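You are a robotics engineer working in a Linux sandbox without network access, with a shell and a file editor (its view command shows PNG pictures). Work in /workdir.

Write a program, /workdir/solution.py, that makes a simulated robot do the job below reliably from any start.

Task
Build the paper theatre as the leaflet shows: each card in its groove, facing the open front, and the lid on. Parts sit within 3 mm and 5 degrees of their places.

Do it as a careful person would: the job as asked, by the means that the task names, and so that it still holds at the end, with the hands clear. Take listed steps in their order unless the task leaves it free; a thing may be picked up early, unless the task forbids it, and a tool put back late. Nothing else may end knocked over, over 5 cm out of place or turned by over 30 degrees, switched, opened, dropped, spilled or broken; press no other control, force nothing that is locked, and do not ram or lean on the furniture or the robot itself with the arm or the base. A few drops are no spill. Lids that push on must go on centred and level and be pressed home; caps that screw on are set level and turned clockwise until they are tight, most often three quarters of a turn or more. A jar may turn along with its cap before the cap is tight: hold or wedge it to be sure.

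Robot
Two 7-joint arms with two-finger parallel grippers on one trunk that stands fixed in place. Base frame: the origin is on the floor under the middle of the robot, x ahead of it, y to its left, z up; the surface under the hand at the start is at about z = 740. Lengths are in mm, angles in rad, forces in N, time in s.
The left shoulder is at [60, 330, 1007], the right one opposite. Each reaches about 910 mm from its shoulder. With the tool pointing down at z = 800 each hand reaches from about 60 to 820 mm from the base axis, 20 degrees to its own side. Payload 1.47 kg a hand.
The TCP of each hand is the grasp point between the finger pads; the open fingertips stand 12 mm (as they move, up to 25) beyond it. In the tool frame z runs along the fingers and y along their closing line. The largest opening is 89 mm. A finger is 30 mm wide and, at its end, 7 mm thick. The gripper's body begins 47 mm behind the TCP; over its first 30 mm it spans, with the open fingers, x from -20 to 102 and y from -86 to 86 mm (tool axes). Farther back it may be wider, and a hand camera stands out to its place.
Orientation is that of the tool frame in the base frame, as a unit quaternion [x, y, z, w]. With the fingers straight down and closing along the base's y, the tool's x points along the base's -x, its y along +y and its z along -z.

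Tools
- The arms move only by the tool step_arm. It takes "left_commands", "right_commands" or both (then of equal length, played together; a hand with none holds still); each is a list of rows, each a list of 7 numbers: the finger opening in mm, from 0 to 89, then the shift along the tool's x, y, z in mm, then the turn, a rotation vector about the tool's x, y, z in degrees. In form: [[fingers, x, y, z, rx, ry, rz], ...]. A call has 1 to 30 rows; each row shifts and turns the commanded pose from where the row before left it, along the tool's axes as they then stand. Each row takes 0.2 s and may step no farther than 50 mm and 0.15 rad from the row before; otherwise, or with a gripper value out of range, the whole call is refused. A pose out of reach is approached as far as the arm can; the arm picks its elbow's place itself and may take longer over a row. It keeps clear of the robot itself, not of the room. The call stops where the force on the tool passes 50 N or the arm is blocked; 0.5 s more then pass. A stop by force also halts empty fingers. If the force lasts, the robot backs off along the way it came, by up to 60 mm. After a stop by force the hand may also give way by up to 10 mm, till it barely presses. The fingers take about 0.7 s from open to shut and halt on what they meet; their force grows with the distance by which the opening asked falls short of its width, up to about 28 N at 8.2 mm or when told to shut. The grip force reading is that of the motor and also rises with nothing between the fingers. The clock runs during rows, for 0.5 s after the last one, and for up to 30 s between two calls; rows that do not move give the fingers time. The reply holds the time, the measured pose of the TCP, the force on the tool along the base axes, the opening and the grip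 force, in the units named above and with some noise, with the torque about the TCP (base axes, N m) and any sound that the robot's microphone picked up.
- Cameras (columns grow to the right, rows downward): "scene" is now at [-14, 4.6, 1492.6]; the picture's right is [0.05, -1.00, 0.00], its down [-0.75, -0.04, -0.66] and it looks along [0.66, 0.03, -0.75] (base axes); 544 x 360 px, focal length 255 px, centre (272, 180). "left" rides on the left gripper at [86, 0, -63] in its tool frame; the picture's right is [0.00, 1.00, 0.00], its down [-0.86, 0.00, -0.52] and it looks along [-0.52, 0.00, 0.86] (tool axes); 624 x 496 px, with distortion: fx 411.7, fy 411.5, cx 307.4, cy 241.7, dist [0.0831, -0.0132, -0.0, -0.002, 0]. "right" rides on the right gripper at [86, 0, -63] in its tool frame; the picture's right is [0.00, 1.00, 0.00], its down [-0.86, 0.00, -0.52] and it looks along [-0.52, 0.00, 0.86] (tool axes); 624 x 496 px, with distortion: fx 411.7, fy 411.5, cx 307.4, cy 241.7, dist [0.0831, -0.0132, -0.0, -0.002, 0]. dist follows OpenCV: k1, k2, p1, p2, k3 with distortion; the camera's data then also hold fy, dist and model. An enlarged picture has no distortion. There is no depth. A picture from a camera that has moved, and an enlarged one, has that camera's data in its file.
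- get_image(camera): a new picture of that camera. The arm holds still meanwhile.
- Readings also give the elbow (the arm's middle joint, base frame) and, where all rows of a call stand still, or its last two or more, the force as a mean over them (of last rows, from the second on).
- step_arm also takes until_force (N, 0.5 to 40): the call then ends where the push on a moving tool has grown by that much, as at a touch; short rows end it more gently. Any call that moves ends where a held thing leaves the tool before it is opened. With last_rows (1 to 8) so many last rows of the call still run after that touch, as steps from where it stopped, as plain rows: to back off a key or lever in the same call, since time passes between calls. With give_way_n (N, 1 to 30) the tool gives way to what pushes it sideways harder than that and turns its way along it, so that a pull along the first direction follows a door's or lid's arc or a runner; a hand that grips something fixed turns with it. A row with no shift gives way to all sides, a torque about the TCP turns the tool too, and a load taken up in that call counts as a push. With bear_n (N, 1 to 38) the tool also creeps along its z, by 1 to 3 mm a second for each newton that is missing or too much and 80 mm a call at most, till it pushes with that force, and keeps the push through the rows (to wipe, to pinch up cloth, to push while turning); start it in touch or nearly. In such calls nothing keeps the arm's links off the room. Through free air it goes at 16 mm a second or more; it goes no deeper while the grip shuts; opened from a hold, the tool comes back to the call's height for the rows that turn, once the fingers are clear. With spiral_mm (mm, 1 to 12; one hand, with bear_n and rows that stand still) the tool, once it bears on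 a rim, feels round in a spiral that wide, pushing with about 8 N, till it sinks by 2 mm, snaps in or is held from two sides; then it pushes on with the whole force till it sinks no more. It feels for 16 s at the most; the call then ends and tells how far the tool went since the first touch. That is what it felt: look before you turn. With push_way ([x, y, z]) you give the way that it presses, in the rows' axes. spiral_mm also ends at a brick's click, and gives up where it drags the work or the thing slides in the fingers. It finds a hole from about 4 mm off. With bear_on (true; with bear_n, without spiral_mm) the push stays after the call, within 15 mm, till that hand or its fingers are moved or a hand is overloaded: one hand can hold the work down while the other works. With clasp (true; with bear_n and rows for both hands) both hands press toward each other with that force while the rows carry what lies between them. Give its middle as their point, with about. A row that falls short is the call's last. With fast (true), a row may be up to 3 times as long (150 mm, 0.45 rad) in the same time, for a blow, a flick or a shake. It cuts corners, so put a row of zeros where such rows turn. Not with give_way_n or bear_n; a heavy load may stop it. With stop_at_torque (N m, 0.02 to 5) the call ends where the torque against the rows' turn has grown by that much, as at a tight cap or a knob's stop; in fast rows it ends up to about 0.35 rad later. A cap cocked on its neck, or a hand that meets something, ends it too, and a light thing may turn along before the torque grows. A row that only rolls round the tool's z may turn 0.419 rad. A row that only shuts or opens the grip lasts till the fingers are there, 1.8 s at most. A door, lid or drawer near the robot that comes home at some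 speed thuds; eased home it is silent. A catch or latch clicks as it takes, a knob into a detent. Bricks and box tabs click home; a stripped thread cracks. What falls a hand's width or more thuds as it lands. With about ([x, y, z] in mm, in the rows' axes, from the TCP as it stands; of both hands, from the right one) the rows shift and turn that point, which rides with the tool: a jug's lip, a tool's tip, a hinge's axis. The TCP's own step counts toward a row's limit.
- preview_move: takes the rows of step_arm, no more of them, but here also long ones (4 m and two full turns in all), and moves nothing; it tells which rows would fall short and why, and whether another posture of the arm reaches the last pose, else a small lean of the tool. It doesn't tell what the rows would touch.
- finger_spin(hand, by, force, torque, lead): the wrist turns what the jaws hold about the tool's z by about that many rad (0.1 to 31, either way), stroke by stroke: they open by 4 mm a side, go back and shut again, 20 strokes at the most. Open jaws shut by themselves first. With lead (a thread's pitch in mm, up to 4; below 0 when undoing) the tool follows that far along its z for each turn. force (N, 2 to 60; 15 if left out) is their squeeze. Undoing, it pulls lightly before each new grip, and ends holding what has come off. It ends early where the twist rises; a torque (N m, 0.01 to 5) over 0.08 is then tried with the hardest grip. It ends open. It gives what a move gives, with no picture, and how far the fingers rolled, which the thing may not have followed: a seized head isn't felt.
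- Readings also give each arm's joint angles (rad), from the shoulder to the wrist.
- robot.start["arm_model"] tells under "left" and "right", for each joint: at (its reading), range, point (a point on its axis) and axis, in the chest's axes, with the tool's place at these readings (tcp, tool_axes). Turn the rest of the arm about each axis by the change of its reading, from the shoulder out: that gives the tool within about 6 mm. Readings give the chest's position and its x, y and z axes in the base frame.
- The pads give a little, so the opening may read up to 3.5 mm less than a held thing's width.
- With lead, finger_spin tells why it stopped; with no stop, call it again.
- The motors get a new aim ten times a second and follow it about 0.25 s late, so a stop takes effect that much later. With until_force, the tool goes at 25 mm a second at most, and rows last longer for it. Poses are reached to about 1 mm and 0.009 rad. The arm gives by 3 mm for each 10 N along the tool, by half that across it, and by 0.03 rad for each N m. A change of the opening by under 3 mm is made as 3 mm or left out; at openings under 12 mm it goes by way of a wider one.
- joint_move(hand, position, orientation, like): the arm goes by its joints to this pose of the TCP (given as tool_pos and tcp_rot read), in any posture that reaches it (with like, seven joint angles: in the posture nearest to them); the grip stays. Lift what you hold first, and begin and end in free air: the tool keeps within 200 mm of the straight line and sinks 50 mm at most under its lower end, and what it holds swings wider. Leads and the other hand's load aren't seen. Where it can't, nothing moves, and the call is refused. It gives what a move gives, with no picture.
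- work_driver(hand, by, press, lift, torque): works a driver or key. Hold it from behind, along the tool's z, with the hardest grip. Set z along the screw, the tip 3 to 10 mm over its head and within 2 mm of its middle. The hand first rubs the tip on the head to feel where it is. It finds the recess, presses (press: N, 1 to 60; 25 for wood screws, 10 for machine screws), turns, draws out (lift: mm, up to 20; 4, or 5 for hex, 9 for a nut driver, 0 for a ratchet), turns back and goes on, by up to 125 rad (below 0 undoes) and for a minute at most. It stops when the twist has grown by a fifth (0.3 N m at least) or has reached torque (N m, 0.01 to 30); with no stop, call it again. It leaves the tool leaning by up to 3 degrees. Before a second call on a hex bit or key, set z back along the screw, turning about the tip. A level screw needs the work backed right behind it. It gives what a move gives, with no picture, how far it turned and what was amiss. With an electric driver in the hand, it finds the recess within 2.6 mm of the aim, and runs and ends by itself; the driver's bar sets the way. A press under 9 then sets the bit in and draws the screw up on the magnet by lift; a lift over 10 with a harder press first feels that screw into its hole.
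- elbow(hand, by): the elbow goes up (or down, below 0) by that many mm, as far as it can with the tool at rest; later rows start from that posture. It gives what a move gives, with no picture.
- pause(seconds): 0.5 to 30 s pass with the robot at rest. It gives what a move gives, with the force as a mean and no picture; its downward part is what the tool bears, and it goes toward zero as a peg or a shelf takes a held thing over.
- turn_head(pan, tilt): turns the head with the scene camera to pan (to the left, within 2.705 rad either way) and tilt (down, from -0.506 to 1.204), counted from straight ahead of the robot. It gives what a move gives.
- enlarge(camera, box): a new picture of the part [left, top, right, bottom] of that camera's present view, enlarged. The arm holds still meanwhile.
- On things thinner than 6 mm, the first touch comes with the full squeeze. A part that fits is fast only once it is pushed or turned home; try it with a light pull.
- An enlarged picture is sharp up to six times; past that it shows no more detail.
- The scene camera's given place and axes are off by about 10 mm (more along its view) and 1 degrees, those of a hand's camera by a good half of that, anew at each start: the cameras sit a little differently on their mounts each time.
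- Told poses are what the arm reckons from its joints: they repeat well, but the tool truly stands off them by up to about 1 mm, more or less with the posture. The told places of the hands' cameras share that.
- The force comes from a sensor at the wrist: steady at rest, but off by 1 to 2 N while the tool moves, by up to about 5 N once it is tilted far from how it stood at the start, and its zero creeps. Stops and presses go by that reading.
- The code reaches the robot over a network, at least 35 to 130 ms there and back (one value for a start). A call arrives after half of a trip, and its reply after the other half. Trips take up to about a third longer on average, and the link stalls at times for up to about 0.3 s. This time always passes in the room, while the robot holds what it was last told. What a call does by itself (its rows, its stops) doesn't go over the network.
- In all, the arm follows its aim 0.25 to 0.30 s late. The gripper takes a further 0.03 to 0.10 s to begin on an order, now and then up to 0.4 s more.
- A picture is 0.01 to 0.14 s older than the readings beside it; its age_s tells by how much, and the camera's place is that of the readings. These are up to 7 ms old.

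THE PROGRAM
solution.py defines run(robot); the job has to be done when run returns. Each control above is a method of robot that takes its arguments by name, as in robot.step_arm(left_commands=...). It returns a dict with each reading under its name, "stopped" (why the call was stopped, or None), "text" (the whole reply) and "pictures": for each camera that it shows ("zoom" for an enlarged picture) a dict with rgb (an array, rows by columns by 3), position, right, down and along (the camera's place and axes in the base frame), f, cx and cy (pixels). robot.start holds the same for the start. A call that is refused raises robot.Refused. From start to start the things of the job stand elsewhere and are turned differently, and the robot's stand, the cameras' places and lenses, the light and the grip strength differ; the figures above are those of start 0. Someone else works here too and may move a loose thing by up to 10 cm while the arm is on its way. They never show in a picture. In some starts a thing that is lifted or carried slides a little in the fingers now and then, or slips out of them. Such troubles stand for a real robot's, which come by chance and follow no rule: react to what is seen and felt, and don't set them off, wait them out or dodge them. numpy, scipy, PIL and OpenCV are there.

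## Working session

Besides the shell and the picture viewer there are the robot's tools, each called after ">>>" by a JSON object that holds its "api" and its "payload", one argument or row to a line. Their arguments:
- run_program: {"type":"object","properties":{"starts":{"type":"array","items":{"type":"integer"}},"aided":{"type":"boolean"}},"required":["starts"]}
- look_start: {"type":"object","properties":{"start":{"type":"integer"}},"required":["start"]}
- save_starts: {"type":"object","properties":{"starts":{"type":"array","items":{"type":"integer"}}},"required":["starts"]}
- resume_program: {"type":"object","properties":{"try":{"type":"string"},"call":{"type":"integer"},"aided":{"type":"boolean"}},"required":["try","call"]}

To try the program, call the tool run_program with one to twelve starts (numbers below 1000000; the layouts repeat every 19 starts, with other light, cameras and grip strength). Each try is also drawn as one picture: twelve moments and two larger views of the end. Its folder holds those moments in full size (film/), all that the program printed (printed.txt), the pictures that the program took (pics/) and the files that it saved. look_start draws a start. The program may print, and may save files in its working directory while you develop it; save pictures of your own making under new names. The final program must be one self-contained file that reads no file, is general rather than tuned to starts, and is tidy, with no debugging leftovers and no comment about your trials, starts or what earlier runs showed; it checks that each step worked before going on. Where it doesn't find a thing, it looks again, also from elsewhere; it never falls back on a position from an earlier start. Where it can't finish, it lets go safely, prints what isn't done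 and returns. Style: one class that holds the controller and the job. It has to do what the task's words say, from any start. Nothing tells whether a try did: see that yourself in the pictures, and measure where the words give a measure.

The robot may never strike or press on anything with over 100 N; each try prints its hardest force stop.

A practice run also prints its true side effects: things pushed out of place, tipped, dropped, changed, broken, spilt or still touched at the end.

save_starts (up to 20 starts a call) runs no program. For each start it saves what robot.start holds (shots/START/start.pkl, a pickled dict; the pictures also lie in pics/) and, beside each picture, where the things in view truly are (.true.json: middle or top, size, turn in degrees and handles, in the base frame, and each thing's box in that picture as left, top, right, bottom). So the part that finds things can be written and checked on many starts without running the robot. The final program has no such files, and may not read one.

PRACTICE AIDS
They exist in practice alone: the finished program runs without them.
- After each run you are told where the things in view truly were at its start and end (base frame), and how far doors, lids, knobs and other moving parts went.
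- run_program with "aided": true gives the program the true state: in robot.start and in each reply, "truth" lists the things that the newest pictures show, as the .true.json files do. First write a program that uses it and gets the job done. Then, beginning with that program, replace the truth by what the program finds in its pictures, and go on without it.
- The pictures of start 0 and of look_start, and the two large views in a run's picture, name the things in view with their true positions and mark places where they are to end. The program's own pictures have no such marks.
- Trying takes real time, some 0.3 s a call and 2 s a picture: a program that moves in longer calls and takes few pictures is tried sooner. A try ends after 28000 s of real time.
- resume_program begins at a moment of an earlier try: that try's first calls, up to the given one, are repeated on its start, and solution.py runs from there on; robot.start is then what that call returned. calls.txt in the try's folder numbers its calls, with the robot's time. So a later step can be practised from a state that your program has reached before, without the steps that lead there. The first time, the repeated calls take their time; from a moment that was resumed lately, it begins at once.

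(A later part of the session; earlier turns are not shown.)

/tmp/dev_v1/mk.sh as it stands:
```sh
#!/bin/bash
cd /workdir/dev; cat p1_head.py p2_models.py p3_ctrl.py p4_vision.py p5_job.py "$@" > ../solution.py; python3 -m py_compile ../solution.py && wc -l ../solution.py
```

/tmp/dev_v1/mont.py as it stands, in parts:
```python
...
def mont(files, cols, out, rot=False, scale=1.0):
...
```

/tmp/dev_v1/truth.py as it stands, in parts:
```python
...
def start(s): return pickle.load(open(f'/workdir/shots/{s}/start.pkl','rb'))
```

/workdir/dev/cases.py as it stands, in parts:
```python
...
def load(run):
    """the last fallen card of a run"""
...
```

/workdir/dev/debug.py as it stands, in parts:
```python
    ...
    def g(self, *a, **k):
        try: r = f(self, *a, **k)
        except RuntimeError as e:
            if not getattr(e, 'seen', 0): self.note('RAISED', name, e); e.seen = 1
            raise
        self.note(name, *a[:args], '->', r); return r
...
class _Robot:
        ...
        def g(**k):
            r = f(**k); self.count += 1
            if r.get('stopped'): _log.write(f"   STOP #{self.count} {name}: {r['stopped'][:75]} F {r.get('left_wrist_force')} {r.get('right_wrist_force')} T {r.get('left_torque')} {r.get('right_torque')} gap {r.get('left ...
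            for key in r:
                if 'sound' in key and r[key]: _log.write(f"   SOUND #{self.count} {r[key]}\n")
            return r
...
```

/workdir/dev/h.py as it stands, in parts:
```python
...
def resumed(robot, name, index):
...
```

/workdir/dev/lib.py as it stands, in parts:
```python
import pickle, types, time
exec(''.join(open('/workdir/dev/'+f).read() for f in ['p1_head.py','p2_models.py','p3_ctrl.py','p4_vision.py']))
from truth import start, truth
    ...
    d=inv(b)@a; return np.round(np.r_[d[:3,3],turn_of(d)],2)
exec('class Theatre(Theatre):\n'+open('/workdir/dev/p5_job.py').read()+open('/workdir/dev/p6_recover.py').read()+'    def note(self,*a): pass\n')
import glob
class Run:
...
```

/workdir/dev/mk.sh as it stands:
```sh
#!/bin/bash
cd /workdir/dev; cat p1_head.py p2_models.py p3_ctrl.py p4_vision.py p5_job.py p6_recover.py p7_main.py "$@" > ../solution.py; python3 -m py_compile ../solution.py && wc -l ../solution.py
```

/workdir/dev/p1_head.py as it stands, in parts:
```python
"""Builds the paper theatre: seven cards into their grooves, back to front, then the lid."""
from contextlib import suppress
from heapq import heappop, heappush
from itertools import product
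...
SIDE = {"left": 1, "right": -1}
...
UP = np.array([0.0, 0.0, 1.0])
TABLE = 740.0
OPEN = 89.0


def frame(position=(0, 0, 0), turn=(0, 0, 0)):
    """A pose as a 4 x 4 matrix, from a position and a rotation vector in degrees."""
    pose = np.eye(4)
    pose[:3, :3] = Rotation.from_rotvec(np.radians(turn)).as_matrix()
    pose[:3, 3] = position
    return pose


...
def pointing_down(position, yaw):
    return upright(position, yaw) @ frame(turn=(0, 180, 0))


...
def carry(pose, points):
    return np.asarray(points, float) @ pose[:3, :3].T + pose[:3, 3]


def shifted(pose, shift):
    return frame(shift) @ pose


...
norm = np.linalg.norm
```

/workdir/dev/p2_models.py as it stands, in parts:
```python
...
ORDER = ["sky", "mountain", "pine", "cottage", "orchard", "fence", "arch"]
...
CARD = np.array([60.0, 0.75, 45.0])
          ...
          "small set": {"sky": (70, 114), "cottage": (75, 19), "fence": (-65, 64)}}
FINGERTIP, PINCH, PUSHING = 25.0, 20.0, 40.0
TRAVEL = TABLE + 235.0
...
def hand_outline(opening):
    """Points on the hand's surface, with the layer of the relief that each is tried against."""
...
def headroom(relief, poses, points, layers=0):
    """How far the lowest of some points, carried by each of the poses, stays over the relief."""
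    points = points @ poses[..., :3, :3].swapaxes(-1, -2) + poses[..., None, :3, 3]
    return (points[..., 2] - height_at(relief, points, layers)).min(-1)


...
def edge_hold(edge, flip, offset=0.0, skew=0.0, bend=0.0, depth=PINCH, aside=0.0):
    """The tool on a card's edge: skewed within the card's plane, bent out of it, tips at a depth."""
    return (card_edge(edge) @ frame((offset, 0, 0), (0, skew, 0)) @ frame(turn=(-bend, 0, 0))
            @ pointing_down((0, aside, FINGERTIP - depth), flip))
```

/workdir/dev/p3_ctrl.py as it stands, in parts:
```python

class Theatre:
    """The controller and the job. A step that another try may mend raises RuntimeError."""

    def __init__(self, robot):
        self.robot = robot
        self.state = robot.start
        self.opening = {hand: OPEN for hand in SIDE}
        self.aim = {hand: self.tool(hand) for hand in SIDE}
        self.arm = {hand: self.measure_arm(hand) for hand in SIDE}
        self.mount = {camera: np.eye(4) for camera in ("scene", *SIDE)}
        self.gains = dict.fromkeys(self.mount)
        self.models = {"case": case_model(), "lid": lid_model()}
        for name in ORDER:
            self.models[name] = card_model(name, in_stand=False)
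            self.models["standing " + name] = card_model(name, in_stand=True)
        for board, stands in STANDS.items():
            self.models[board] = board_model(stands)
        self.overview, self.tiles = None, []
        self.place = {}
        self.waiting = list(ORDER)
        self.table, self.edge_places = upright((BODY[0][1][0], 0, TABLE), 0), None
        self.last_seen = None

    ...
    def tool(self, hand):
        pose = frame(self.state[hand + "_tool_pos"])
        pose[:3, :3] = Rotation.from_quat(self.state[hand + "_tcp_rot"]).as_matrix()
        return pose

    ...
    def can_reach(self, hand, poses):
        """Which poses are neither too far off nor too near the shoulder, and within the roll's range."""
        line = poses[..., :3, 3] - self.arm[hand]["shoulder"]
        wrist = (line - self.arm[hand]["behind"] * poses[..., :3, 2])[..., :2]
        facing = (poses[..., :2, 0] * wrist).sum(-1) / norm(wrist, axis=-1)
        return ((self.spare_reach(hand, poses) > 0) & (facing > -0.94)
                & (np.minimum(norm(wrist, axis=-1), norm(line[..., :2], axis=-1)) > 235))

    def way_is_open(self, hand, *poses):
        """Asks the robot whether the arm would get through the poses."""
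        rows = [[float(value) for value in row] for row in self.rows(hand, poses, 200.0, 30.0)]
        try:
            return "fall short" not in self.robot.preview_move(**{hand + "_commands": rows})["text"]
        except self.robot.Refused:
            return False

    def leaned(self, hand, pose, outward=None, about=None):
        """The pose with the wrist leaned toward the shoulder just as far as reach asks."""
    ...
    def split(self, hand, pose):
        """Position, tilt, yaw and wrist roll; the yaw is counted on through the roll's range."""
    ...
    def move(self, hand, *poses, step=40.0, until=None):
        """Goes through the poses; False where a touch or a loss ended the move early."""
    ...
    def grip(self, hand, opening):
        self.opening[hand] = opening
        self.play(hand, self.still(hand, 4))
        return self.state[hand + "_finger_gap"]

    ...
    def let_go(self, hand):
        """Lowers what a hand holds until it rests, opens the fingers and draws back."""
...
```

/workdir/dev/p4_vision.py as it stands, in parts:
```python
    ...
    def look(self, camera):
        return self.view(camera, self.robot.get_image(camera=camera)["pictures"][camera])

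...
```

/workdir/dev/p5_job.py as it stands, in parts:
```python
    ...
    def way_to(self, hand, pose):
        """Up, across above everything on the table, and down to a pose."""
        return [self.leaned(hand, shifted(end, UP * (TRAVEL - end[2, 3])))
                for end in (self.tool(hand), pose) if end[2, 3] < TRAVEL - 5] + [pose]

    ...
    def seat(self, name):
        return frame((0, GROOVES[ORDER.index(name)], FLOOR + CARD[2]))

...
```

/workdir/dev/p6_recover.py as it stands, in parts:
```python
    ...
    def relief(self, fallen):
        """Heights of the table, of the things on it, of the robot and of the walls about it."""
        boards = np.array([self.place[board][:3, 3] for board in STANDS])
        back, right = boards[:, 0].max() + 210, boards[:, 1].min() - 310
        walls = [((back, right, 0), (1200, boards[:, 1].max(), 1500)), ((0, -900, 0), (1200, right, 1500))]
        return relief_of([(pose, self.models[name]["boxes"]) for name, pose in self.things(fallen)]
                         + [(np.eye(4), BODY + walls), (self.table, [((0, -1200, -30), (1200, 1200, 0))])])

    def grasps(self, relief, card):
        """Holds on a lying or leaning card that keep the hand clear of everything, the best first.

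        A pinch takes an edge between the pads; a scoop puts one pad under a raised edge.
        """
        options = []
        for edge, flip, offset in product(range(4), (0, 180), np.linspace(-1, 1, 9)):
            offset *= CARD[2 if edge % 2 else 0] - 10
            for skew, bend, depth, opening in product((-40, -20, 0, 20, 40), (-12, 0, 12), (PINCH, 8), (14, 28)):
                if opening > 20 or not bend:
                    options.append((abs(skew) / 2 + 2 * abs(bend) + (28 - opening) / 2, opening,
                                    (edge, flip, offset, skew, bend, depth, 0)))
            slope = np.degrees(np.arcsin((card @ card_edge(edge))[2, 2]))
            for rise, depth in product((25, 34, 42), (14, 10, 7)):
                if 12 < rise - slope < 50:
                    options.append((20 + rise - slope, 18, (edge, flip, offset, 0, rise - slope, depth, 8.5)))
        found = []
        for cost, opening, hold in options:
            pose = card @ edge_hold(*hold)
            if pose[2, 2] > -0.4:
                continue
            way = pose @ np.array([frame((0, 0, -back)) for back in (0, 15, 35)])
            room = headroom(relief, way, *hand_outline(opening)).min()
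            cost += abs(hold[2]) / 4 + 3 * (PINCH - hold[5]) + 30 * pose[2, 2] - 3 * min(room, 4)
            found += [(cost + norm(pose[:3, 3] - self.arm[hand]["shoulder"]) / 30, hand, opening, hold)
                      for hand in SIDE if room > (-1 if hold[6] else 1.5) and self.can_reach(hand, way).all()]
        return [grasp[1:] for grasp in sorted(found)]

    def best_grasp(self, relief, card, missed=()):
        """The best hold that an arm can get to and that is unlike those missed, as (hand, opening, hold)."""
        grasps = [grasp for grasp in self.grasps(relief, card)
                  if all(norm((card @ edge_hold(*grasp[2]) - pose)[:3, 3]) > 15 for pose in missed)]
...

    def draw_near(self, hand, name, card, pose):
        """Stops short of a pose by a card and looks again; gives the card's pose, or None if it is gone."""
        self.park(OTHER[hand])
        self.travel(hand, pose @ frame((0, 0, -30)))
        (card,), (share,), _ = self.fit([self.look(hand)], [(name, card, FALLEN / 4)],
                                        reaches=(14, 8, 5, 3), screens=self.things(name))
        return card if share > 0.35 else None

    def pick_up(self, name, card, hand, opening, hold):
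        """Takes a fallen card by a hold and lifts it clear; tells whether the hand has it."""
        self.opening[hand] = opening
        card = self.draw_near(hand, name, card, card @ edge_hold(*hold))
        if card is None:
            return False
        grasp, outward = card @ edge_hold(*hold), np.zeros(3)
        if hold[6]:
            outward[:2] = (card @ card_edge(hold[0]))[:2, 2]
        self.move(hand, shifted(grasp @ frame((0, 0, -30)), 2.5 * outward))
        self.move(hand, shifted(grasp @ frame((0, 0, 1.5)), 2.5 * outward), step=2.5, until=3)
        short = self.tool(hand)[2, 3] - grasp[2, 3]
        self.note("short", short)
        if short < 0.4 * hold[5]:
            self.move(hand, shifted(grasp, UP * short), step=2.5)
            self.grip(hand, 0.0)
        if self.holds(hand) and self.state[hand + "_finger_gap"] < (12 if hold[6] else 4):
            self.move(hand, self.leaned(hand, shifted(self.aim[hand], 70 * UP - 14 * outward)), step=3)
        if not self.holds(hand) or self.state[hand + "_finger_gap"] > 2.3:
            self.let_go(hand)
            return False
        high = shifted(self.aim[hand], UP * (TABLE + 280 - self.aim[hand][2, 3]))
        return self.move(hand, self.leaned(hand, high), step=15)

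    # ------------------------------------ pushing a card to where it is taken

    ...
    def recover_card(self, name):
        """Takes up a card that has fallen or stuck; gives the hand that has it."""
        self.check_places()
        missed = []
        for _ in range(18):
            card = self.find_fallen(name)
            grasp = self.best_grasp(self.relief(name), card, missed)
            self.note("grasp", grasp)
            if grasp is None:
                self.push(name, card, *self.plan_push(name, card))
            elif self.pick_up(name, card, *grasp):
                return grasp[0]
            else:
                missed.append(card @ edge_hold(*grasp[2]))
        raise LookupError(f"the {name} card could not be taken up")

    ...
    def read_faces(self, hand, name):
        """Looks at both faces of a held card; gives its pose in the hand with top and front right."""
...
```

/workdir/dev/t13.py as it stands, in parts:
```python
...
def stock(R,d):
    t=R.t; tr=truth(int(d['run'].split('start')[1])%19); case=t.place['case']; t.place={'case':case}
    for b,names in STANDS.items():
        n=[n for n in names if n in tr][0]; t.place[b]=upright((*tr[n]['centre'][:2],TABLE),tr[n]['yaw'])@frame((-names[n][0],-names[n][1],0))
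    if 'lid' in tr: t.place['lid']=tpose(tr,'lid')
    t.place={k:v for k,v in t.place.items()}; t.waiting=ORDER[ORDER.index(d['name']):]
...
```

View /workdir/dev/m.png

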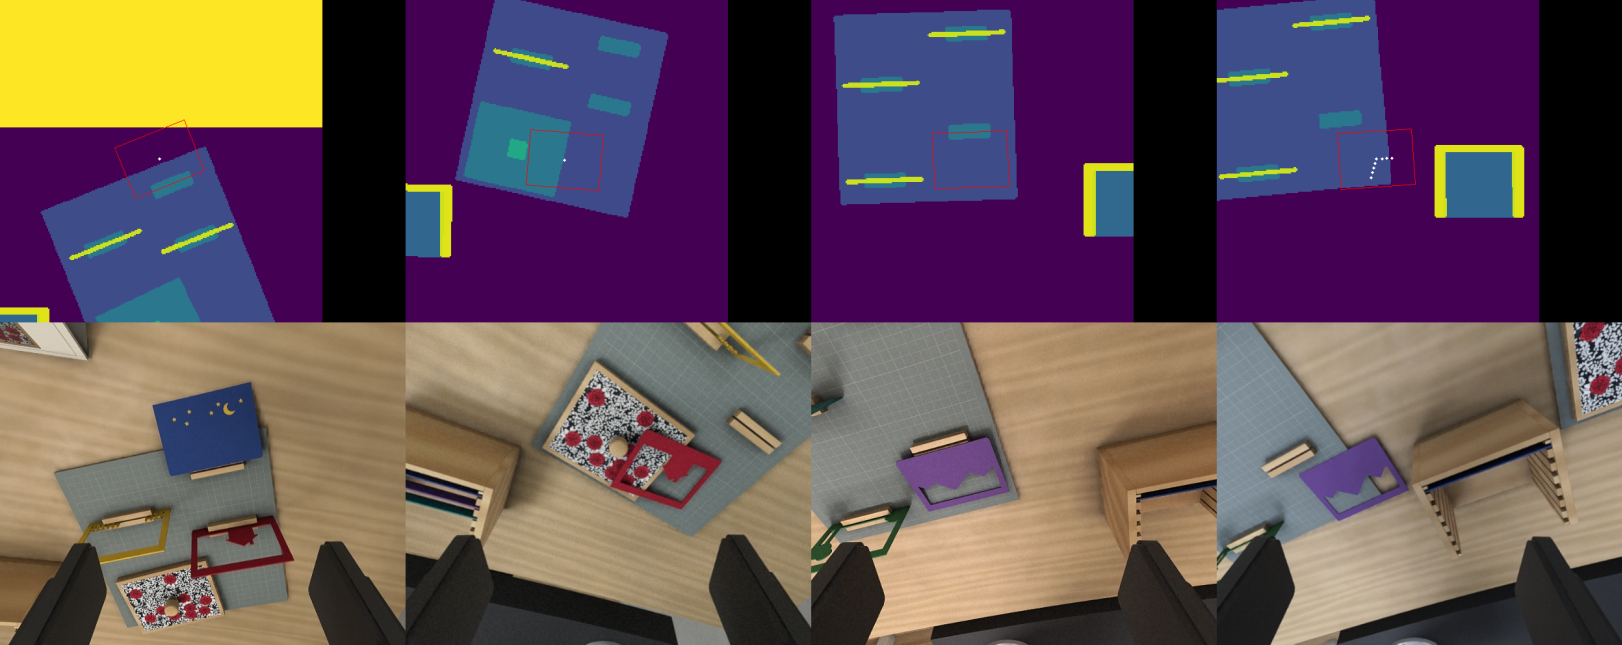

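```bash
cd /workdir/runs; grep -H "held thing left" */log.txt | grep -v "^015\|^036" | cut -c1-100; ls -d 00[0-3]*; ls 000*/pics 001*/pics | head -40; cat ../dev/e2.py | head -30
```

```text
014_start102/log.txt:   STOP #92 step_arm: stopped in row 16 (left hand): the held thing left the to
014_start104/log.txt:   STOP #132 step_arm: stopped in row 4 (right hand): the held thing left the t
018_start102/log.txt:   STOP #11 step_arm: stopped in row 16 (left hand): the held thing left the to
026_start120/log.txt:   STOP #93 step_arm: stopped in row 4 (left hand): the held thing left the too
038_start161/log.txt:   STOP #57 step_arm: stopped in row 4 (right hand): the held thing left the to
002_start0
003_start0
def run(robot):
    c = C(robot)
    c.move('right', [450, -400, 1050], down(0))
    c.move('left', [620, 60, 1000], down(0, -35))
    for b in [[130,120,350,295],[345,120,565,295],[130,260,350,435],[345,260,565,435],[160,140,270,228]]:
        c.pic('left', 'leaf', b)
    cs = c.truth('case'); ctr = np.array(cs['centre']); yaw = cs['yaw']
    Rc = Rot.from_euler('z', yaw, degrees=True).as_matrix()
    for dy in (0, -35, 35):
        c.move('left', ctr + Rc @ [0, dy, 130], down(yaw))
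        c.pic('left', 'case')
        if dy == 0:
            for x in (-62, 62):
                for y in (-30, 30):
                    c.zoom_at('left', ctr + Rc @ [x, y, 50], 200 if x < 0 else 140, 'casez')
    c.move('left', ctr + Rc @ [-60, 0, 130], down(yaw))
    c.pic('left', 'case')
    c.move('left', ctr + [-60, 0, 130], down(30))
    c.pic('left', 'case')
    c.move('left', [450, 400, 1050], down(0))
    ld = np.array(c.truth('lid')['centre'])
    c.move('right', ld + [-30, 0, 130], down(0))
    c.pic('right', 'lid')
    c.move('right', ld + [-150, 0, 60], down(0, -25))
    c.pic('right', 'lid')
    c.zoom_at('right', ld, 320, 'lid')
    c.save()ls: cannot access '000*/pics': No such file or directory
ls: cannot access '001*/pics': No such file or directory
```

```bash
cd /workdir/runs; ls 002_start0 002_start0/pics | head -50 | tr '\n' ' '; for r in 014_start104 026_start120; do grep -B3 -A3 "held thing left" $r/log.txt | cut -c1-140; done; cd ../dev; python3 - <<'E'
from lib import *
f=sorted(glob.glob('/workdir/runs/002_start0/pics/*zoom*.png'))[:4]
print(f)
mont([cv2.resize(cv2.imread(x),(624,496)) for x in f],2,'m.png',scale=0.8)
E
```

```text
002_start0: calls.txt film film.png pics printed.txt solution.py  002_start0/pics: 000_left.json 000_left.png 000_right.json 000_right.png 000_scene.json 000_scene.png 004_scene.json 004_scene.png 005_zoom.json 005_zoom.png 007_left.json 007_left.png 008_zoom.json 008_zoom.png 010_left.json 010_left.png 013_left.json 013_left.png 015_right.json 015_right.png 264.8 #125 locate view32:scene standing cottage -> [0.96 <618.68 -282.61 789.34 1.64 -1.63 -68.24>]
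268.9 #127 locate view51:right standing cottage -> [0.96 <617.37 -280.77 790.41 1.60 -1.08 -68.20>]
275.3 #130 grip right 0.00 -> 1.10
   STOP #132 step_arm: stopped in row 4 (right hand): the held thing left the tool; the commanded  F [0.0, 0.1, -0.2] [-0.1, 0.3, 0.1] T [-0
Traceback (most recent call last):
  File "solution.py", line 951, in run
    try: _run(_Robot(robot))
180.1 #86 locate view21:scene standing pine -> [0.00 <640.00 -260.00 791.00 0.00 0.00 -90.00>]
183.4 #88 locate view34:left standing pine -> [0.93 <642.07 453.06 790.98 1.24 -1.37 -89.61>]
189.2 #91 grip left 0.00 -> 1.50
   STOP #93 step_arm: stopped in row 4 (left hand): the held thing left the tool; the commanded p F [-0.1, 0.3, 0.0] [0.3, -0.1, -0.5] T [-0
193.7 #94 SLIP pine left <636.80 443.90 975.50 -126.74 126.02 -1.97>
211.4 #103 DROP pine real [636.80 443.90 975.50] {centre:[598.00 454.00 753.00] yaw:-90.00 tilt:98 foot_top_z:[746.00 761.00]} view35:left v
real 242
['/workdir/runs/002_start0/pics/005_zoom.png', '/workdir/runs/002_start0/pics/008_zoom.png']
```

View /workdir/dev/m.png

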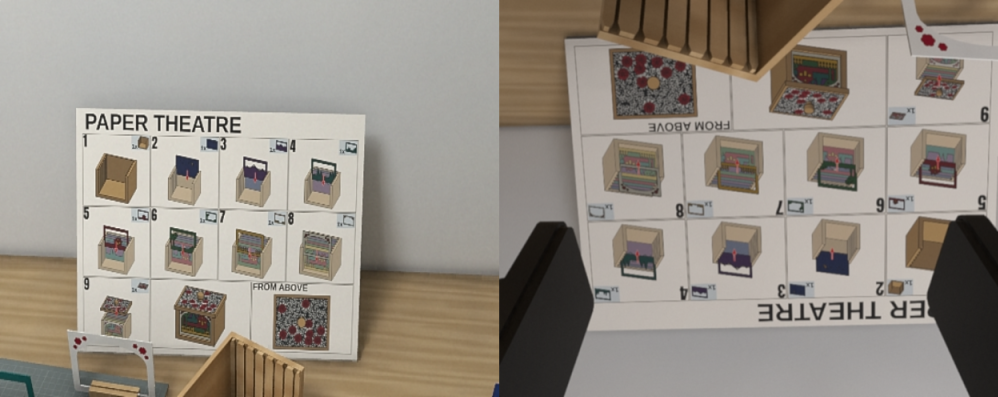

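```bash
cd /workdir/dev; cp p6_recover.py p6_v2.py; cp p2_models.py p2_v2.py; python3 - <<'E'
def sub(f,a,b):
    s=open(f).read(); assert s.count(a)==1,(f,a,s.count(a)); open(f,'w').write(s.replace(a,b))
def between(f,a,b,new):
    s=open(f).read(); i=s.index(a); j=s.index(b,i); open(f,'w').write(s[:i]+new+s[j:])
sub('p1_head.py','from contextlib import suppress\n','from collections import namedtuple\nfrom contextlib import suppress\n')
sub('p1_head.py','OPEN = 89.0\n','OPEN = 89.0\nHold = namedtuple("Hold", "cost opening depth scoop pose")\n')
sub('p2_models.py','''

class Theatre:''' if False else '''            @ pointing_down((0, aside, FINGERTIP - depth), flip))
''','''            @ pointing_down((0, aside, FINGERTIP - depth), flip))


def card_holds():
    """The ways to take a fallen card. A pinch takes an edge between the pads.

    A scoop puts one pad under a raised edge or corner, at an angle to the card.
    """
    holds = []
    for edge, flip in product(range(4), (0, 180)):
        half = CARD[2 if edge % 2 else 0]
        for offset, skew, (opening, bend), depth in product(
                np.linspace(10 - half, half - 10, 9), (-40, -20, 0, 20, 40),
                ((14, 0), (28, 0), (28, -12), (28, 12)), (PINCH, 8)):
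            cost = abs(offset) / 4 + abs(skew) / 2 + 2 * abs(bend) + (28 - opening) / 2 + 3 * (PINCH - depth)
            holds.append(Hold(cost, opening, depth, 0, edge_hold(edge, flip, offset, skew, bend, depth)))
        spots = [(offset, 0) for offset in np.linspace(-half, half, 11)]
        spots += [(end * half, end * skew) for end in (-1, 1) for skew in (22, 45)]
        for (offset, skew), bend, depth in product(spots, (15, 25, 35, 45, 55, 63), (14, 10, 7, 5, 3)):
            opening = 18 if depth * np.tan(np.radians(bend)) < 11 else 28
            cost = 20 + abs(offset) / 4 + abs(skew) / 2 + 1.5 * bend + 500 / depth
            if depth * np.tan(np.radians(bend)) < 21:
                pose = edge_hold(edge, flip, offset, skew, bend, depth, opening / 2 - 0.5)
                holds.append(Hold(cost, opening, depth, bend, pose))
    return holds
''')
sub('p3_ctrl.py','''        self.overview, self.tiles = None, []
''','''        self.card_holds = card_holds()
        self.overview, self.tiles = None, []
''')
between('p6_recover.py','    def grasps(self','    def draw_near','''    def grasps(self, relief, card):
        """Holds on a lying or leaning card that keep the hand clear of everything, as (hand, hold), the best first."""
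        poses = card @ np.array([hold.pose for hold in self.card_holds])
        openings = np.array([hold.opening for hold in self.card_holds])
        needed = np.array([-1.0 if hold.scoop else 1.5 for hold in self.card_holds])
        room = np.full(len(poses), -np.inf)
        for opening in set(openings):
            chosen = (openings == opening) & (poses[:, 2, 2] < -0.4)
            room[chosen] = 4
            for back in (0, 15, 35):
                way = poses[chosen] @ frame((0, 0, -back))
                room[chosen] = np.minimum(room[chosen], headroom(relief, way, *hand_outline(opening)))
                chosen &= room > needed
        found = []
        for hand in SIDE:
            fits = (room > needed) & self.can_reach(hand, poses) & self.can_reach(hand, poses @ frame((0, 0, -35)))
            costs = norm(poses[:, :3, 3] - self.arm[hand]["shoulder"], axis=1) / 30 + 30 * poses[:, 2, 2] - 3 * room
            found += [(costs[i] + self.card_holds[i].cost, hand, i) for i in np.flatnonzero(fits)]
        return [(hand, self.card_holds[i]) for _, hand, i in sorted(found)]

    def best_grasp(self, relief, card, missed=()):
        """The best hold that an arm can get to and that is unlike those missed, as (hand, hold)."""
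        grasps = [(hand, hold) for hand, hold in self.grasps(relief, card)
                  if all(norm((card @ hold.pose - pose)[:3, 3]) > 15 for pose in missed)]
        for hand, hold in grasps[:4] + grasps[4::len(grasps) // 10 + 1]:
            pose = card @ hold.pose
            if self.way_is_open(hand, *self.way_to(hand, pose @ frame((0, 0, -30))), pose):
                return hand, hold
        return None

''')
between('p6_recover.py','    def pick_up(self','    # ------------------------------------ pushing','''    def pick_up(self, name, card, hand, hold):
        """Takes a fallen card by a hold and lifts it clear; tells whether the hand has it."""
        self.opening[hand] = hold.opening
        card = self.draw_near(hand, name, card, card @ hold.pose)
        if card is None:
            return False
        grasp = card @ hold.pose
        inward = grasp[:3, 2] * (1, 1, 0) / norm(grasp[:2, 2]) if hold.scoop else np.zeros(3)
        self.move(hand, shifted(grasp @ frame((0, 0, -30)), -3 * inward))
        self.move(hand, shifted(grasp @ frame((0, 0, 1.5)), -3 * inward), step=2.5, until=3)
        short = self.tool(hand)[2, 3] - grasp[2, 3]
        self.note("short", short)
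        if short < 0.4 * hold.depth:
            under, rise = shifted(grasp, UP * short + inward), 1.5 * max(hold.scoop - 22, 0)
            self.move(hand, under, shifted(under, rise * (UP + 0.45 * inward)), step=2.5)
            self.note("raised", hand)
            self.grip(hand, 0.0)
        if self.holds(hand) and self.state[hand + "_finger_gap"] < (12 if hold.scoop else 4):
            self.move(hand, self.leaned(hand, shifted(self.aim[hand], 70 * UP + 14 * inward)), step=3)
        if not self.holds(hand) or self.state[hand + "_finger_gap"] > 2.3:
            self.let_go(hand)
            return False
        high = shifted(self.aim[hand], UP * (TABLE + 280 - self.aim[hand][2, 3]))
        return self.move(hand, self.leaned(hand, high), step=15)

''')
sub('p6_recover.py','missed.append(card @ edge_hold(*grasp[2]))','missed.append(card @ grasp[1].pose)')
E
cat > t22.py <<'E'
from cases import *
def show(t,rel,p):
    t0=time.time(); g=t.grasps(rel,p)
    return f'{len(g):3} {time.time()-t0:.1f}s '+' | '.join(f'{h[0]} o{x.opening} d{x.depth} b{x.scoop} a{-np.degrees(np.arcsin((p@x.pose)[2,2])):.0f}' for h,x in g[:1]+g[len(g)//2:len(g)//2+1])
for run in ('038_start161','036_start140','036_start141','036_start144'):
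    R,t,name,p,v=load(run); print(run,name,show(t,t.relief(name),p))
print(len(t.card_holds))
from t13 import stock
for k,(d,p) in enumerate(pickle.load(open('fallen.pkl','rb'))):
    if p is None: continue
    R=Run(d['run']); R(d['ids'][0]); stock(R,d); t=R.t
    if p[2,1]<0: p=p@frame(turn=(0,0,180))
    if p[2,3]<775: print(k,d['name'],np.round(p[:3,3]),round(np.degrees(np.arccos(p[2,1]))),show(t,t.relief(d['name']),p))
E
python3 t22.py
```

```text
038_start161 sky  84 0.0s r o28 d10 b55 a67 | r o18 d5 b63 a75
036_start140 cottage 288 0.0s r o18 d7 b35 a45 | r o18 d5 b63 a70
036_start141 mountain 317 0.0s l o18 d10 b45 a54 | l o18 d7 b55 a60
036_start144 mountain  48 0.0s l o18 d5 b63 a63 | l o18 d3 b55 a55
6360
1 pine [631. 368. 753.] 8 228 0.0s l o18 d10 b35 a35 | l o18 d5 b55 a54
2 cottage [ 534. -168.  758.] 0 371 0.0s l o18 d14 b35 a35 | r o18 d5 b45 a45
3 fence [295.  30. 746.] 6 233 0.0s l o28 d10 b63 a69 | l o18 d3 b35 a35
6 cottage [ 536. -169.  758.] 0 347 0.1s r o18 d10 b45 a45 | r o18 d7 b55 a55
7 orchard [419. 278. 744.] 4  31 0.0s l o18 d5 b63 a67 | r o18 d3 b63 a63
8 arch [306.  59. 741.] 1   0 0.0s 
10 mountain [515. 302. 753.] 8 322 0.1s l o18 d10 b45 a53 | l o18 d5 b63 a71
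11 cottage [ 566. -253.  761.] 12 961 0.0s r o18 d14 b15 a25 | r o18 d5 b55 a65
15 mountain [556. 176. 745.] 5   0 0.0s 
16 pine [487. 167. 746.] 4 139 0.0s l o18 d7 b35 a39 | l o18 d5 b63 a65
17 cottage [ 462. -159.  758.] 0 590 0.0s r o18 d14 b35 a35 | r o28 d7 b63 a63
18 orchard [342. 238. 741.] 0   0 0.0s 
19 arch [776. 269. 773.] 19 551 0.0s l o18 d14 b35 a33 | l o18 d7 b55 a37
21 orchard [505. 403. 751.] 13 593 0.1s l o18 d14 b35 a48 | l o18 d5 b45 a53
23 sky [ 625. -291.  759.] 1  37 0.0s r o28 d10 b55 a55 | r o18 d5 b45 a45
26 orchard [506. 234. 747.] 1 187 0.0s l o18 d5 b63 a63 | l o18 d3 b55 a56
30 orchard [398. 293. 740.] 0   0 0.1s 
32 arch [716. 407. 754.] 8  55 0.0s l o28 d10 b55 a54 | l o18 d5 b63 a62
33 sky [ 569. -140.  755.] 10  52 0.0s l o18 d3 b45 a44 | r o18 d3 b63 a73
36 fence [543. -44. 754.] 12 513 0.0s r o28 d14 b45 a48 | l o18 d5 b55 a67
37 pine [598. 454. 753.] 9 245 0.0s l o18 d10 b35 a35 | l o18 d5 b63 a72
```

```bash
cd /workdir/dev; cat > x15.py <<'E'

RUNS = {'038_start161': 'sky', '036_start140': 'cottage', '036_start141': 'mountain', '036_start144': 'mountain'}
def pick(robot):
    best = []
    for r in RUNS:
        for i, l in enumerate(pickle.load(open(f'/workdir/runs/{r}/views.pkl', 'rb'))):
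            best.append((abs(l['st']['t'] - robot.start['t']) + sum(norm(np.subtract(l['st'][h + '_tool_pos'], robot.start[h + '_tool_pos'])) for h in SIDE), r, i))
    _, r, i = min(best); t = resumed(robot, r, i); name = RUNS[r]
    t.waiting = ORDER[ORDER.index(name):]
    for n in ORDER[:ORDER.index(name)]: t.models["case"]["boxes"].append(carry(t.seat(n), [-CARD, CARD]))
    l = [x for x in open(f'/workdir/runs/{r}/log.txt') if ' find_fallen ' in x and '<' in x][-1]
    t.last_seen = np.array([float(x) for x in l[l.rindex('<') + 1:].split()[:3]]); t.note(r, i, name)
    return t, name
def _run(robot):
    t, name = pick(robot)
    hand = t.recover_card(name); t.note('HAS', t.read_faces(hand, name))
E
cat > dbg2.py <<'E'

_n0 = Theatre.note
def _n1(self, *a):
    if a[0] == 'grasp' and a[1]:
        h, x = a[1]; a = ('grasp', h, f'o{x.opening} d{x.depth} b{x.scoop}', x.pose)
    if a[0] == 'raised':
        self.look(a[1]); a = ('raised', [(th['name'], th['centre'], th['tilt']) for th in self.state.get('truth') or [] if 'card' in th['name'] and th['tilt'] > 3])
    _n0(self, *a)
Theatre.note = _n1
E
./mk.sh debug.py dbg2.py h.py x15.py; grep -n "find_fallen" ../runs/036_start14[014]/log.txt | cut -c1-70
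```

```text
1736 ../solution.py
../runs/036_start140/log.txt:45:151.5 #73 find_fallen sky -> <682.49 -
../runs/036_start140/log.txt:111:323.4 #159 find_fallen cottage -> <53
../runs/036_start141/log.txt:60:171.0 #89 find_fallen mountain -> <514
../runs/036_start144/log.txt:45:146.9 #73 find_fallen sky -> <512.90 3
../runs/036_start144/log.txt:61:258.6 #124 find_fallen sky -> <522.63 
../runs/036_start144/log.txt:102:382.1 #183 find_fallen mountain -> <4
```

>>> {"api": "resume_program", "payload": {
  "try": "038_start161",
  "call": 70,
  "aided": true
}}

```text
start 161: the program ran to its end; ended at 300 s after 71 calls; force stops 0; side effects: none; picture: runs/039_start161/film.png
truly, at the start (base frame, mm): theatre case middle [650.0, 60.0, 791.0], turned 3.0 degrees; sky card middle [702.0, -240.0, 791.0], turned -68.0 degrees; mountain card middle [561.0, 268.0, 791.0], turned -80.0 degrees; pine card middle [615.0, 419.0, 791.0], turned -80.0 degrees; cottage card middle [616.0, -280.0, 791.0], turned -68.0 degrees; orchard card middle [463.0, 392.0, 791.0], turned -80.0 degrees; fence card middle [606.0, -133.0, 791.0], turned -68.0 degrees; arch card middle [717.0, 295.0, 791.0], turned -80.0 degrees; theatre lid middle [468.0, -212.0, 763.0], turned -64.0 degrees; paper theatre parts board middle [571.0, -217.0, 749.0], turned -68.0 degrees; paper theatre parts board middle [589.0, 344.0, 749.0], turned -80.0 degrees
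truly, at the end (base frame, mm): theatre case middle [450.0, 28.0, 791.0], turned -90.0 degrees; sky card middle [773.0, -224.0, 745.0], turned -53.0 degrees; mountain card middle [561.0, 268.0, 791.0], turned -80.0 degrees; pine card middle [615.0, 419.0, 791.0], turned -80.0 degrees; cottage card middle [617.0, -280.0, 791.0], turned -68.0 degrees; orchard card middle [463.0, 392.0, 791.0], turned -80.0 degrees; fence card middle [605.0, -134.0, 791.0], turned -68.0 degrees; arch card middle [717.0, 295.0, 791.0], turned -80.0 degrees; theatre lid middle [468.0, -212.0, 763.0], turned -64.0 degrees; paper theatre parts board middle [589.0, 344.0, 749.0], turned -80.0 degrees; paper theatre parts board middle [570.0, -218.0, 749.0], turned -68.0 degrees
LookupError: no way was found to get at the sky card
```

>>> {"api": "resume_program", "payload": {
  "try": "036_start144",
  "call": 183,
  "aided": true
}}

```text
start 144: the program ran to its end; ended at 548 s after 79 calls; force stops 0; side effects: none; picture: runs/040_start144/film.png
truly, at the start (base frame, mm): theatre case middle [579.0, 79.0, 791.0], turned -93.0 degrees; sky card middle [722.0, -256.0, 791.0], turned -90.0 degrees; mountain card middle [561.0, 280.0, 791.0], turned -85.0 degrees; pine card middle [628.0, 426.0, 791.0], turned -85.0 degrees; cottage card middle [627.0, -260.0, 791.0], turned -90.0 degrees; orchard card middle [474.0, 413.0, 791.0], turned -85.0 degrees; fence card middle [672.0, -121.0, 791.0], turned -90.0 degrees; arch card middle [718.0, 294.0, 791.0], turned -85.0 degrees; theatre lid middle [529.0, -130.0, 763.0], turned -90.0 degrees; paper theatre parts board middle [608.0, -185.0, 749.0], turned -90.0 degrees
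truly, at the end (base frame, mm): theatre case middle [460.0, 60.0, 791.0], turned -89.0 degrees; sky card middle [502.0, 59.0, 797.0], turned -90.0 degrees; mountain card middle [507.0, 229.0, 747.0], turned -88.0 degrees; pine card middle [628.0, 426.0, 791.0], turned -85.0 degrees; cottage card middle [626.0, -260.0, 791.0], turned -90.0 degrees; orchard card middle [474.0, 413.0, 791.0], turned -85.0 degrees; fence card middle [674.0, -121.0, 791.0], turned -90.0 degrees; arch card middle [719.0, 294.0, 791.0], turned -85.0 degrees; theatre lid middle [529.0, -130.0, 763.0], turned -90.0 degrees; paper theatre parts board middle [596.0, 353.0, 749.0], turned -85.0 degrees; paper theatre parts board middle [608.0, -185.0, 749.0], turned -90.0 degrees
LookupError: no way was found to get at the mountain card
```

```bash
cd /workdir/dev; for r in 039_start161 040_start144; do grep -E "grasp|short|raised|grip|STOP|find_fallen|pick_up" ../runs/$r/log.txt | cut -c1-150 | sed -E 's/^[0-9.]+ //; s/stopped in row.*F \[/F [/'; done; cat > raised.py <<'E'
from lib import *
import sys
ims=[]
for n in sys.argv[2:]:
    R=Run(n); ids=[i for i,l in enumerate(R.log) if l['hand']!='scene' and 5<l['st'][l['hand']+'_finger_gap']<35]
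    ims+=[cv2.putText(np.ascontiguousarray(R(i)['rgb'][:,:,::-1]),f'{n} {i}',(5,30),0,1,(0,255,0),2) for i in ids[:int(sys.argv[1])]]
mont(ims,4,'m.png',scale=0.55)
E
python3 raised.py 4 039 040
```

```text
#12 find_fallen sky -> <745.58 -221.15 750.18 64.58 95.72 76.92>
#13 grasp right o28 d10 b55 <-60.00 20.03 -42.55 55.00 -0.00 0.00>
#17 short -1.29
#19 raised [[sky card [751.00 -220.00 750.00] 102]]
#20 grip right 0.00 -> 0.00
#21 grip right 18.00 -> 18.00
#22 pick_up -> False
#29 find_fallen sky -> <750.44 -219.19 749.63 69.14 -44.04 -53.98>
#30 grasp right o18 d7 b45 <-66.72 18.74 45.00 35.18 84.92 -35.18>
#34 short -0.42
#36 raised [[sky card [762.00 -228.00 764.00] 94]]
#37 grip right 0.00 -> 0.00
#38 grip right 18.00 -> 18.00
#39 pick_up -> False
#45 find_fallen sky -> <765.72 -228.73 749.93 73.86 -38.32 -48.42>
#46 grasp right o18 d7 b35 <60.00 17.29 54.87 -0.00 171.67 -54.13>
   STOP #50 step_arm: F [0.5, 0.2, 0.1] [0.0, 0.0, 0.6] T [-0.02, 0.08, 0.
#51 short -0.25
#53 raised [[sky card [773.00 -224.00 745.00] 93]]
#54 grip right 0.00 -> 0.00
#55 grip right 18.00 -> 18.00
#56 pick_up -> False
#63 find_fallen sky -> <771.57 -223.16 744.43 49.70 98.73 94.09>
#63 grasp None
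#12 find_fallen mountain -> <495.91 224.61 746.51 71.28 -66.36 -66.68>
#14 grasp right o18 d3 b45 <0.00 21.57 54.55 -0.00 166.30 -68.88>
#19 short 0.27
#21 raised [[mountain card [511.00 226.00 764.00] 68]]
#22 grip right 0.00 -> 1.50
   STOP #23 step_arm: F [-0.7, 0.1, 0.0] [0.0, 0.0, 0.7] T [-0.03, -0.1, 0
#25 grip right 18.00 -> 18.00
#26 pick_up -> False
#33 find_fallen mountain -> <510.65 228.58 746.56 71.25 -65.74 -65.73>
#34 grasp left o18 d3 b55 <48.00 22.90 -50.66 55.00 -0.00 0.00>
   STOP #39 step_arm: F [-0.5, 0.8, 0.7] [-0.3, 0.4, 1.0] T [-0.09, -0.05,
#40 short 0.26
#42 raised [[mountain card [509.00 229.00 747.00] 90]]
#43 grip left 0.00 -> 0.00
#44 grip left 18.00 -> 18.00
#45 pick_up -> False
#51 find_fallen mountain -> <508.65 228.73 746.83 70.91 -66.96 -66.74>
#52 grasp left o18 d5 b63 <60.00 21.68 -46.51 63.00 -0.00 0.00>
   STOP #57 step_arm: F [-0.2, 0.2, 0.8] [0.1, 0.3, 0.9] T [-0.03, 0.0, 0.
#58 short 0.74
#61 raised [[mountain card [507.00 229.00 747.00] 90]]
#62 grip left 0.00 -> 0.00
#63 grip left 18.00 -> 18.00
#64 pick_up -> False
#70 find_fallen mountain -> <506.56 228.79 746.68 68.43 70.36 70.31>
#70 grasp None
```

View /workdir/dev/m.png

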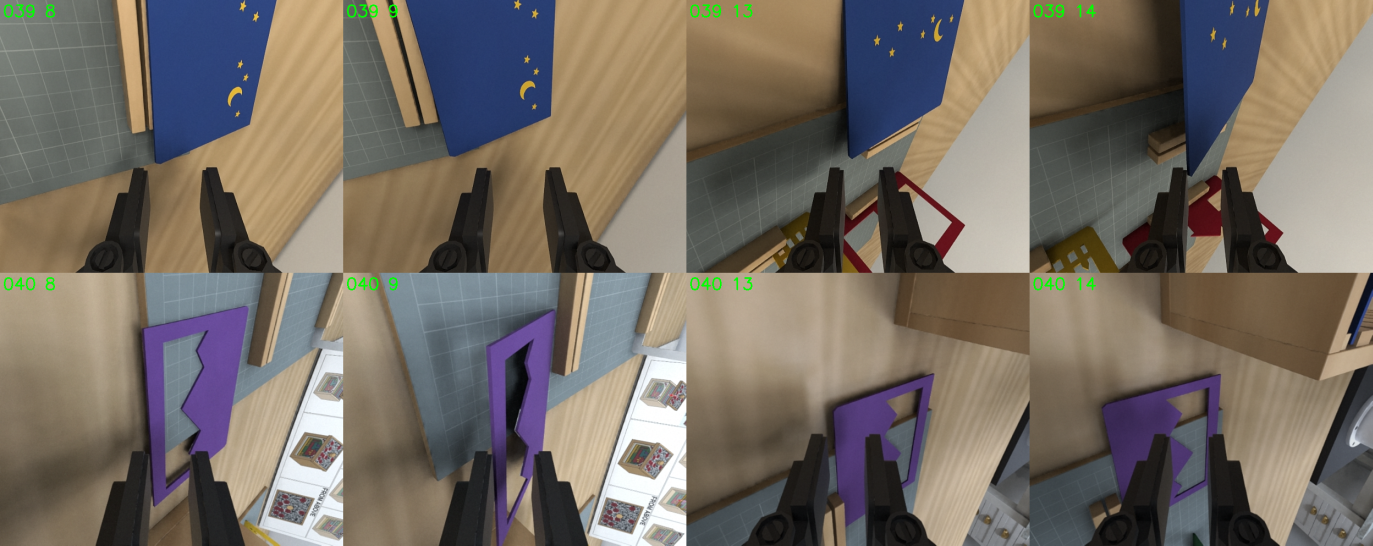

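```bash
cd /workdir/dev; cat > ed.py <<'E'
def sub(f,a,b):
    s=open(f).read(); assert s.count(a)==1,(f,a,s.count(a)); open(f,'w').write(s.replace(a,b))
def between(f,a,b,new):
    s=open(f).read(); i=s.index(a); j=s.index(b,i) if b else len(s); open(f,'w').write(s[:i]+new+s[j:])
E
python3 - <<'E'
from ed import *
between('p2_models.py','        spots = [(offset, 0)','    return holds','''        spots = [(offset, 0) for offset in np.linspace(-half, half, 11)]
        spots += [(end * half, end * skew) for end in (-1, 1) for skew in (22, 45)]
        for (offset, skew), bend, depth in product(spots, range(13, 49, 5), (14, 10, 7, 5, 3)):
            if depth >= DEEP or abs(offset) < half - 15:
                cost = 40 + abs(offset) * 3 / depth + abs(skew) / 2 + bend + 200 / depth
                opening = 24 if depth * np.tan(np.radians(bend)) > 11 else 18
                pose = edge_hold(edge, flip, offset, skew, bend, depth, opening / 2 - 0.5)
                holds.append(Hold(cost, opening, depth, CARD[0 if edge % 2 else 2] * 2, pose))
''')
sub('p2_models.py','FINGERTIP, PINCH, PUSHING = 25.0, 20.0, 40.0','FINGERTIP, PINCH, DEEP, PUSHING = 25.0, 20.0, 10.0, 40.0')
sub('p6_recover.py','''        needed = np.array([-1.0 if hold.scoop else 1.5 for hold in self.card_holds])
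''','''        scoops = np.array([hold.scoop > 0 for hold in self.card_holds])
        needed = np.where(scoops, -1.0, 1.5)
''')
sub('p6_recover.py','''(poses[:, 2, 2] < -0.4)
''','''(poses[:, 2, 2] < -0.4) & (~scoops | (poses[:, 2, 2] > -0.76))
''')
between('p6_recover.py','            under, rise =','            self.note("raised"','''            self.move(hand, shifted(grasp, UP * short + inward), step=2.5)
            if hold.scoop and hold.depth < DEEP:
                self.stand_up(hand, card, hold, inward)
''')
sub('p6_recover.py','''    def pick_up(self''','''    def stand_up(self, hand, card, hold, inward):
        """Swings a card whose edge lies on a fingertip up about its far edge, till it leans well on the finger."""
        start, length = self.aim[hand], hold.scoop
        slope = np.arcsin(-card[:3, 1] @ inward * -1) if False else np.arcsin(card[:3, 1] @ inward)
        height = length - PINCH - 2
        swings = np.linspace(slope, np.arcsin(height / (length - hold.depth)), 12)
        way = [length * ((np.cos(slope) - np.cos(swing)) * inward + (np.sin(swing) - np.sin(slope)) * UP)
               + 9 * (swing - slope) * inward for swing in swings]
        way.append(way[-1][2] * UP + (length * np.cos(slope) - 0.2 * height) * inward)
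        self.move(hand, *[shifted(start, shift) for shift in way], step=4)

    def pick_up(self''')
sub('p6_recover.py','np.arcsin(-card[:3, 1] @ inward * -1) if False else ','')
E
python3 t22.py | cut -c1-100; ./mk.sh debug.py dbg2.py h.py x15.py
```

```text
038_start161 sky   6 0.0s r o18 d3 b120.0 a37 | l o18 d3 b120.0 a37
036_start140 cottage   4 0.0s r o18 d3 b90.0 a46 | l o18 d3 b90.0 a46
036_start141 mountain  26 0.0s l o18 d10 b120.0 a38 | r o24 d10 b120.0 a48
036_start144 mountain  20 0.0s r o18 d3 b90.0 a43 | r o18 d3 b90.0 a43
6144
1 pine [631. 368. 753.] 8  56 0.0s l o18 d10 b120.0 a38 | l o18 d3 b120.0 a48
2 cottage [ 534. -168.  758.] 0 240 0.0s r o24 d14 b120.0 a43 | l o18 d7 b120.0 a38
3 fence [295.  30. 746.] 6  32 0.0s l o18 d3 b120.0 a43 | r o18 d3 b120.0 a48
6 cottage [ 536. -169.  758.] 0  76 0.0s r o24 d10 b120.0 a48 | l o24 d10 b90.0 a48
7 orchard [419. 278. 744.] 4   0 0.0s 
8 arch [306.  59. 741.] 1   0 0.0s 
10 mountain [515. 302. 753.] 8  24 0.0s l o18 d10 b120.0 a38 | r o24 d10 b120.0 a48
11 cottage [ 566. -253.  761.] 12 382 0.0s r o18 d14 b120.0 a43 | r o18 d5 b120.0 a43
15 mountain [556. 176. 745.] 5   0 0.0s 
16 pine [487. 167. 746.] 4   3 0.0s l o18 d3 b90.0 a47 | r o18 d3 b90.0 a42
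17 cottage [ 462. -159.  758.] 0 350 0.0s r o18 d14 b90.0 a38 | l o18 d14 b90.0 a33
18 orchard [342. 238. 741.] 0   0 0.0s 
19 arch [776. 269. 773.] 19 229 0.0s l o18 d14 b120.0 a36 | l o18 d7 b120.0 a36
21 orchard [505. 403. 751.] 13 147 0.0s l o18 d14 b90.0 a46 | r o18 d5 b120.0 a46
23 sky [ 625. -291.  759.] 1   2 0.0s r o24 d10 b120.0 a48 | r o24 d10 b120.0 a48
26 orchard [506. 234. 747.] 1  34 0.0s r o18 d3 b120.0 a38 | r o18 d3 b120.0 a48
30 orchard [398. 293. 740.] 0   0 0.0s 
32 arch [716. 407. 754.] 8  35 0.0s l o18 d7 b120.0 a48 | l o18 d3 b120.0 a43
33 sky [ 569. -140.  755.] 10   2 0.0s l o18 d3 b120.0 a42 | l o18 d3 b120.0 a47
36 fence [543. -44. 754.] 12  36 0.0s r o18 d5 b120.0 a40 | r o18 d10 b120.0 a36
37 pine [598. 454. 753.] 9  61 0.0s l o18 d10 b120.0 a38 | l o18 d5 b120.0 a47
1749 ../solution.py
```

>>> {"api": "resume_program", "payload": {
  "try": "036_start144",
  "call": 183,
  "aided": true
}}

```text
start 144: the program ran to its end; ended at 447 s after 30 calls; force stops 0; side effects: theatre mountain is still touched; picture: runs/041_start144/film.png
truly, at the start (base frame, mm): theatre case middle [579.0, 79.0, 791.0], turned -93.0 degrees; sky card middle [722.0, -256.0, 791.0], turned -90.0 degrees; mountain card middle [561.0, 280.0, 791.0], turned -85.0 degrees; pine card middle [628.0, 426.0, 791.0], turned -85.0 degrees; cottage card middle [627.0, -260.0, 791.0], turned -90.0 degrees; orchard card middle [474.0, 413.0, 791.0], turned -85.0 degrees; fence card middle [672.0, -121.0, 791.0], turned -90.0 degrees; arch card middle [718.0, 294.0, 791.0], turned -85.0 degrees; theatre lid middle [529.0, -130.0, 763.0], turned -90.0 degrees; paper theatre parts board middle [608.0, -185.0, 749.0], turned -90.0 degrees
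truly, at the end (base frame, mm): theatre case middle [460.0, 60.0, 791.0], turned -89.0 degrees; sky card middle [502.0, 59.0, 797.0], turned -90.0 degrees; mountain card middle [430.0, -1.0, 980.0], turned 90.0 degrees; pine card middle [644.0, 431.0, 791.0], turned -83.0 degrees; cottage card middle [626.0, -260.0, 791.0], turned -90.0 degrees; orchard card middle [490.0, 413.0, 791.0], turned -83.0 degrees; fence card middle [674.0, -121.0, 791.0], turned -90.0 degrees; arch card middle [735.0, 300.0, 791.0], turned -83.0 degrees; theatre lid middle [529.0, -130.0, 763.0], turned -90.0 degrees; paper theatre parts board middle [610.0, 357.0, 749.0], turned -83.0 degrees; paper theatre parts board middle [608.0, -185.0, 749.0], turned -90.0 degrees
```

>>> {"api": "resume_program", "payload": {
  "try": "036_start141",
  "call": 89,
  "aided": true
}}

```text
start 141: the program ran to its end; ended at 236 s after 34 calls; force stops 0; side effects: none; picture: runs/042_start141/film.png
truly, at the start (base frame, mm): theatre case middle [589.0, 114.0, 791.0], turned -29.0 degrees; sky card middle [700.0, -297.0, 791.0], turned -97.0 degrees; mountain card middle [560.0, 286.0, 791.0], turned -88.0 degrees; pine card middle [634.0, 429.0, 791.0], turned -88.0 degrees; cottage card middle [605.0, -289.0, 791.0], turned -97.0 degrees; orchard card middle [480.0, 423.0, 791.0], turned -88.0 degrees; fence card middle [668.0, -156.0, 791.0], turned -97.0 degrees; arch card middle [718.0, 292.0, 791.0], turned -88.0 degrees; theatre lid middle [524.0, -148.0, 763.0], turned -97.0 degrees; paper theatre parts board middle [599.0, 358.0, 749.0], turned -88.0 degrees
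truly, at the end (base frame, mm): theatre case middle [450.0, 30.0, 791.0], turned -90.0 degrees; sky card middle [492.0, 30.0, 797.0], turned -90.0 degrees; mountain card middle [514.0, 284.0, 753.0], turned -88.0 degrees; pine card middle [634.0, 429.0, 791.0], turned -88.0 degrees; cottage card middle [605.0, -289.0, 791.0], turned -97.0 degrees; orchard card middle [480.0, 423.0, 791.0], turned -88.0 degrees; fence card middle [668.0, -156.0, 791.0], turned -97.0 degrees; arch card middle [718.0, 292.0, 791.0], turned -88.0 degrees; theatre lid middle [524.0, -148.0, 763.0], turned -97.0 degrees; paper theatre parts board middle [599.0, 358.0, 749.0], turned -88.0 degrees; paper theatre parts board middle [596.0, -213.0, 749.0], turned -97.0 degrees
LookupError: no way was found to get at the mountain card
```

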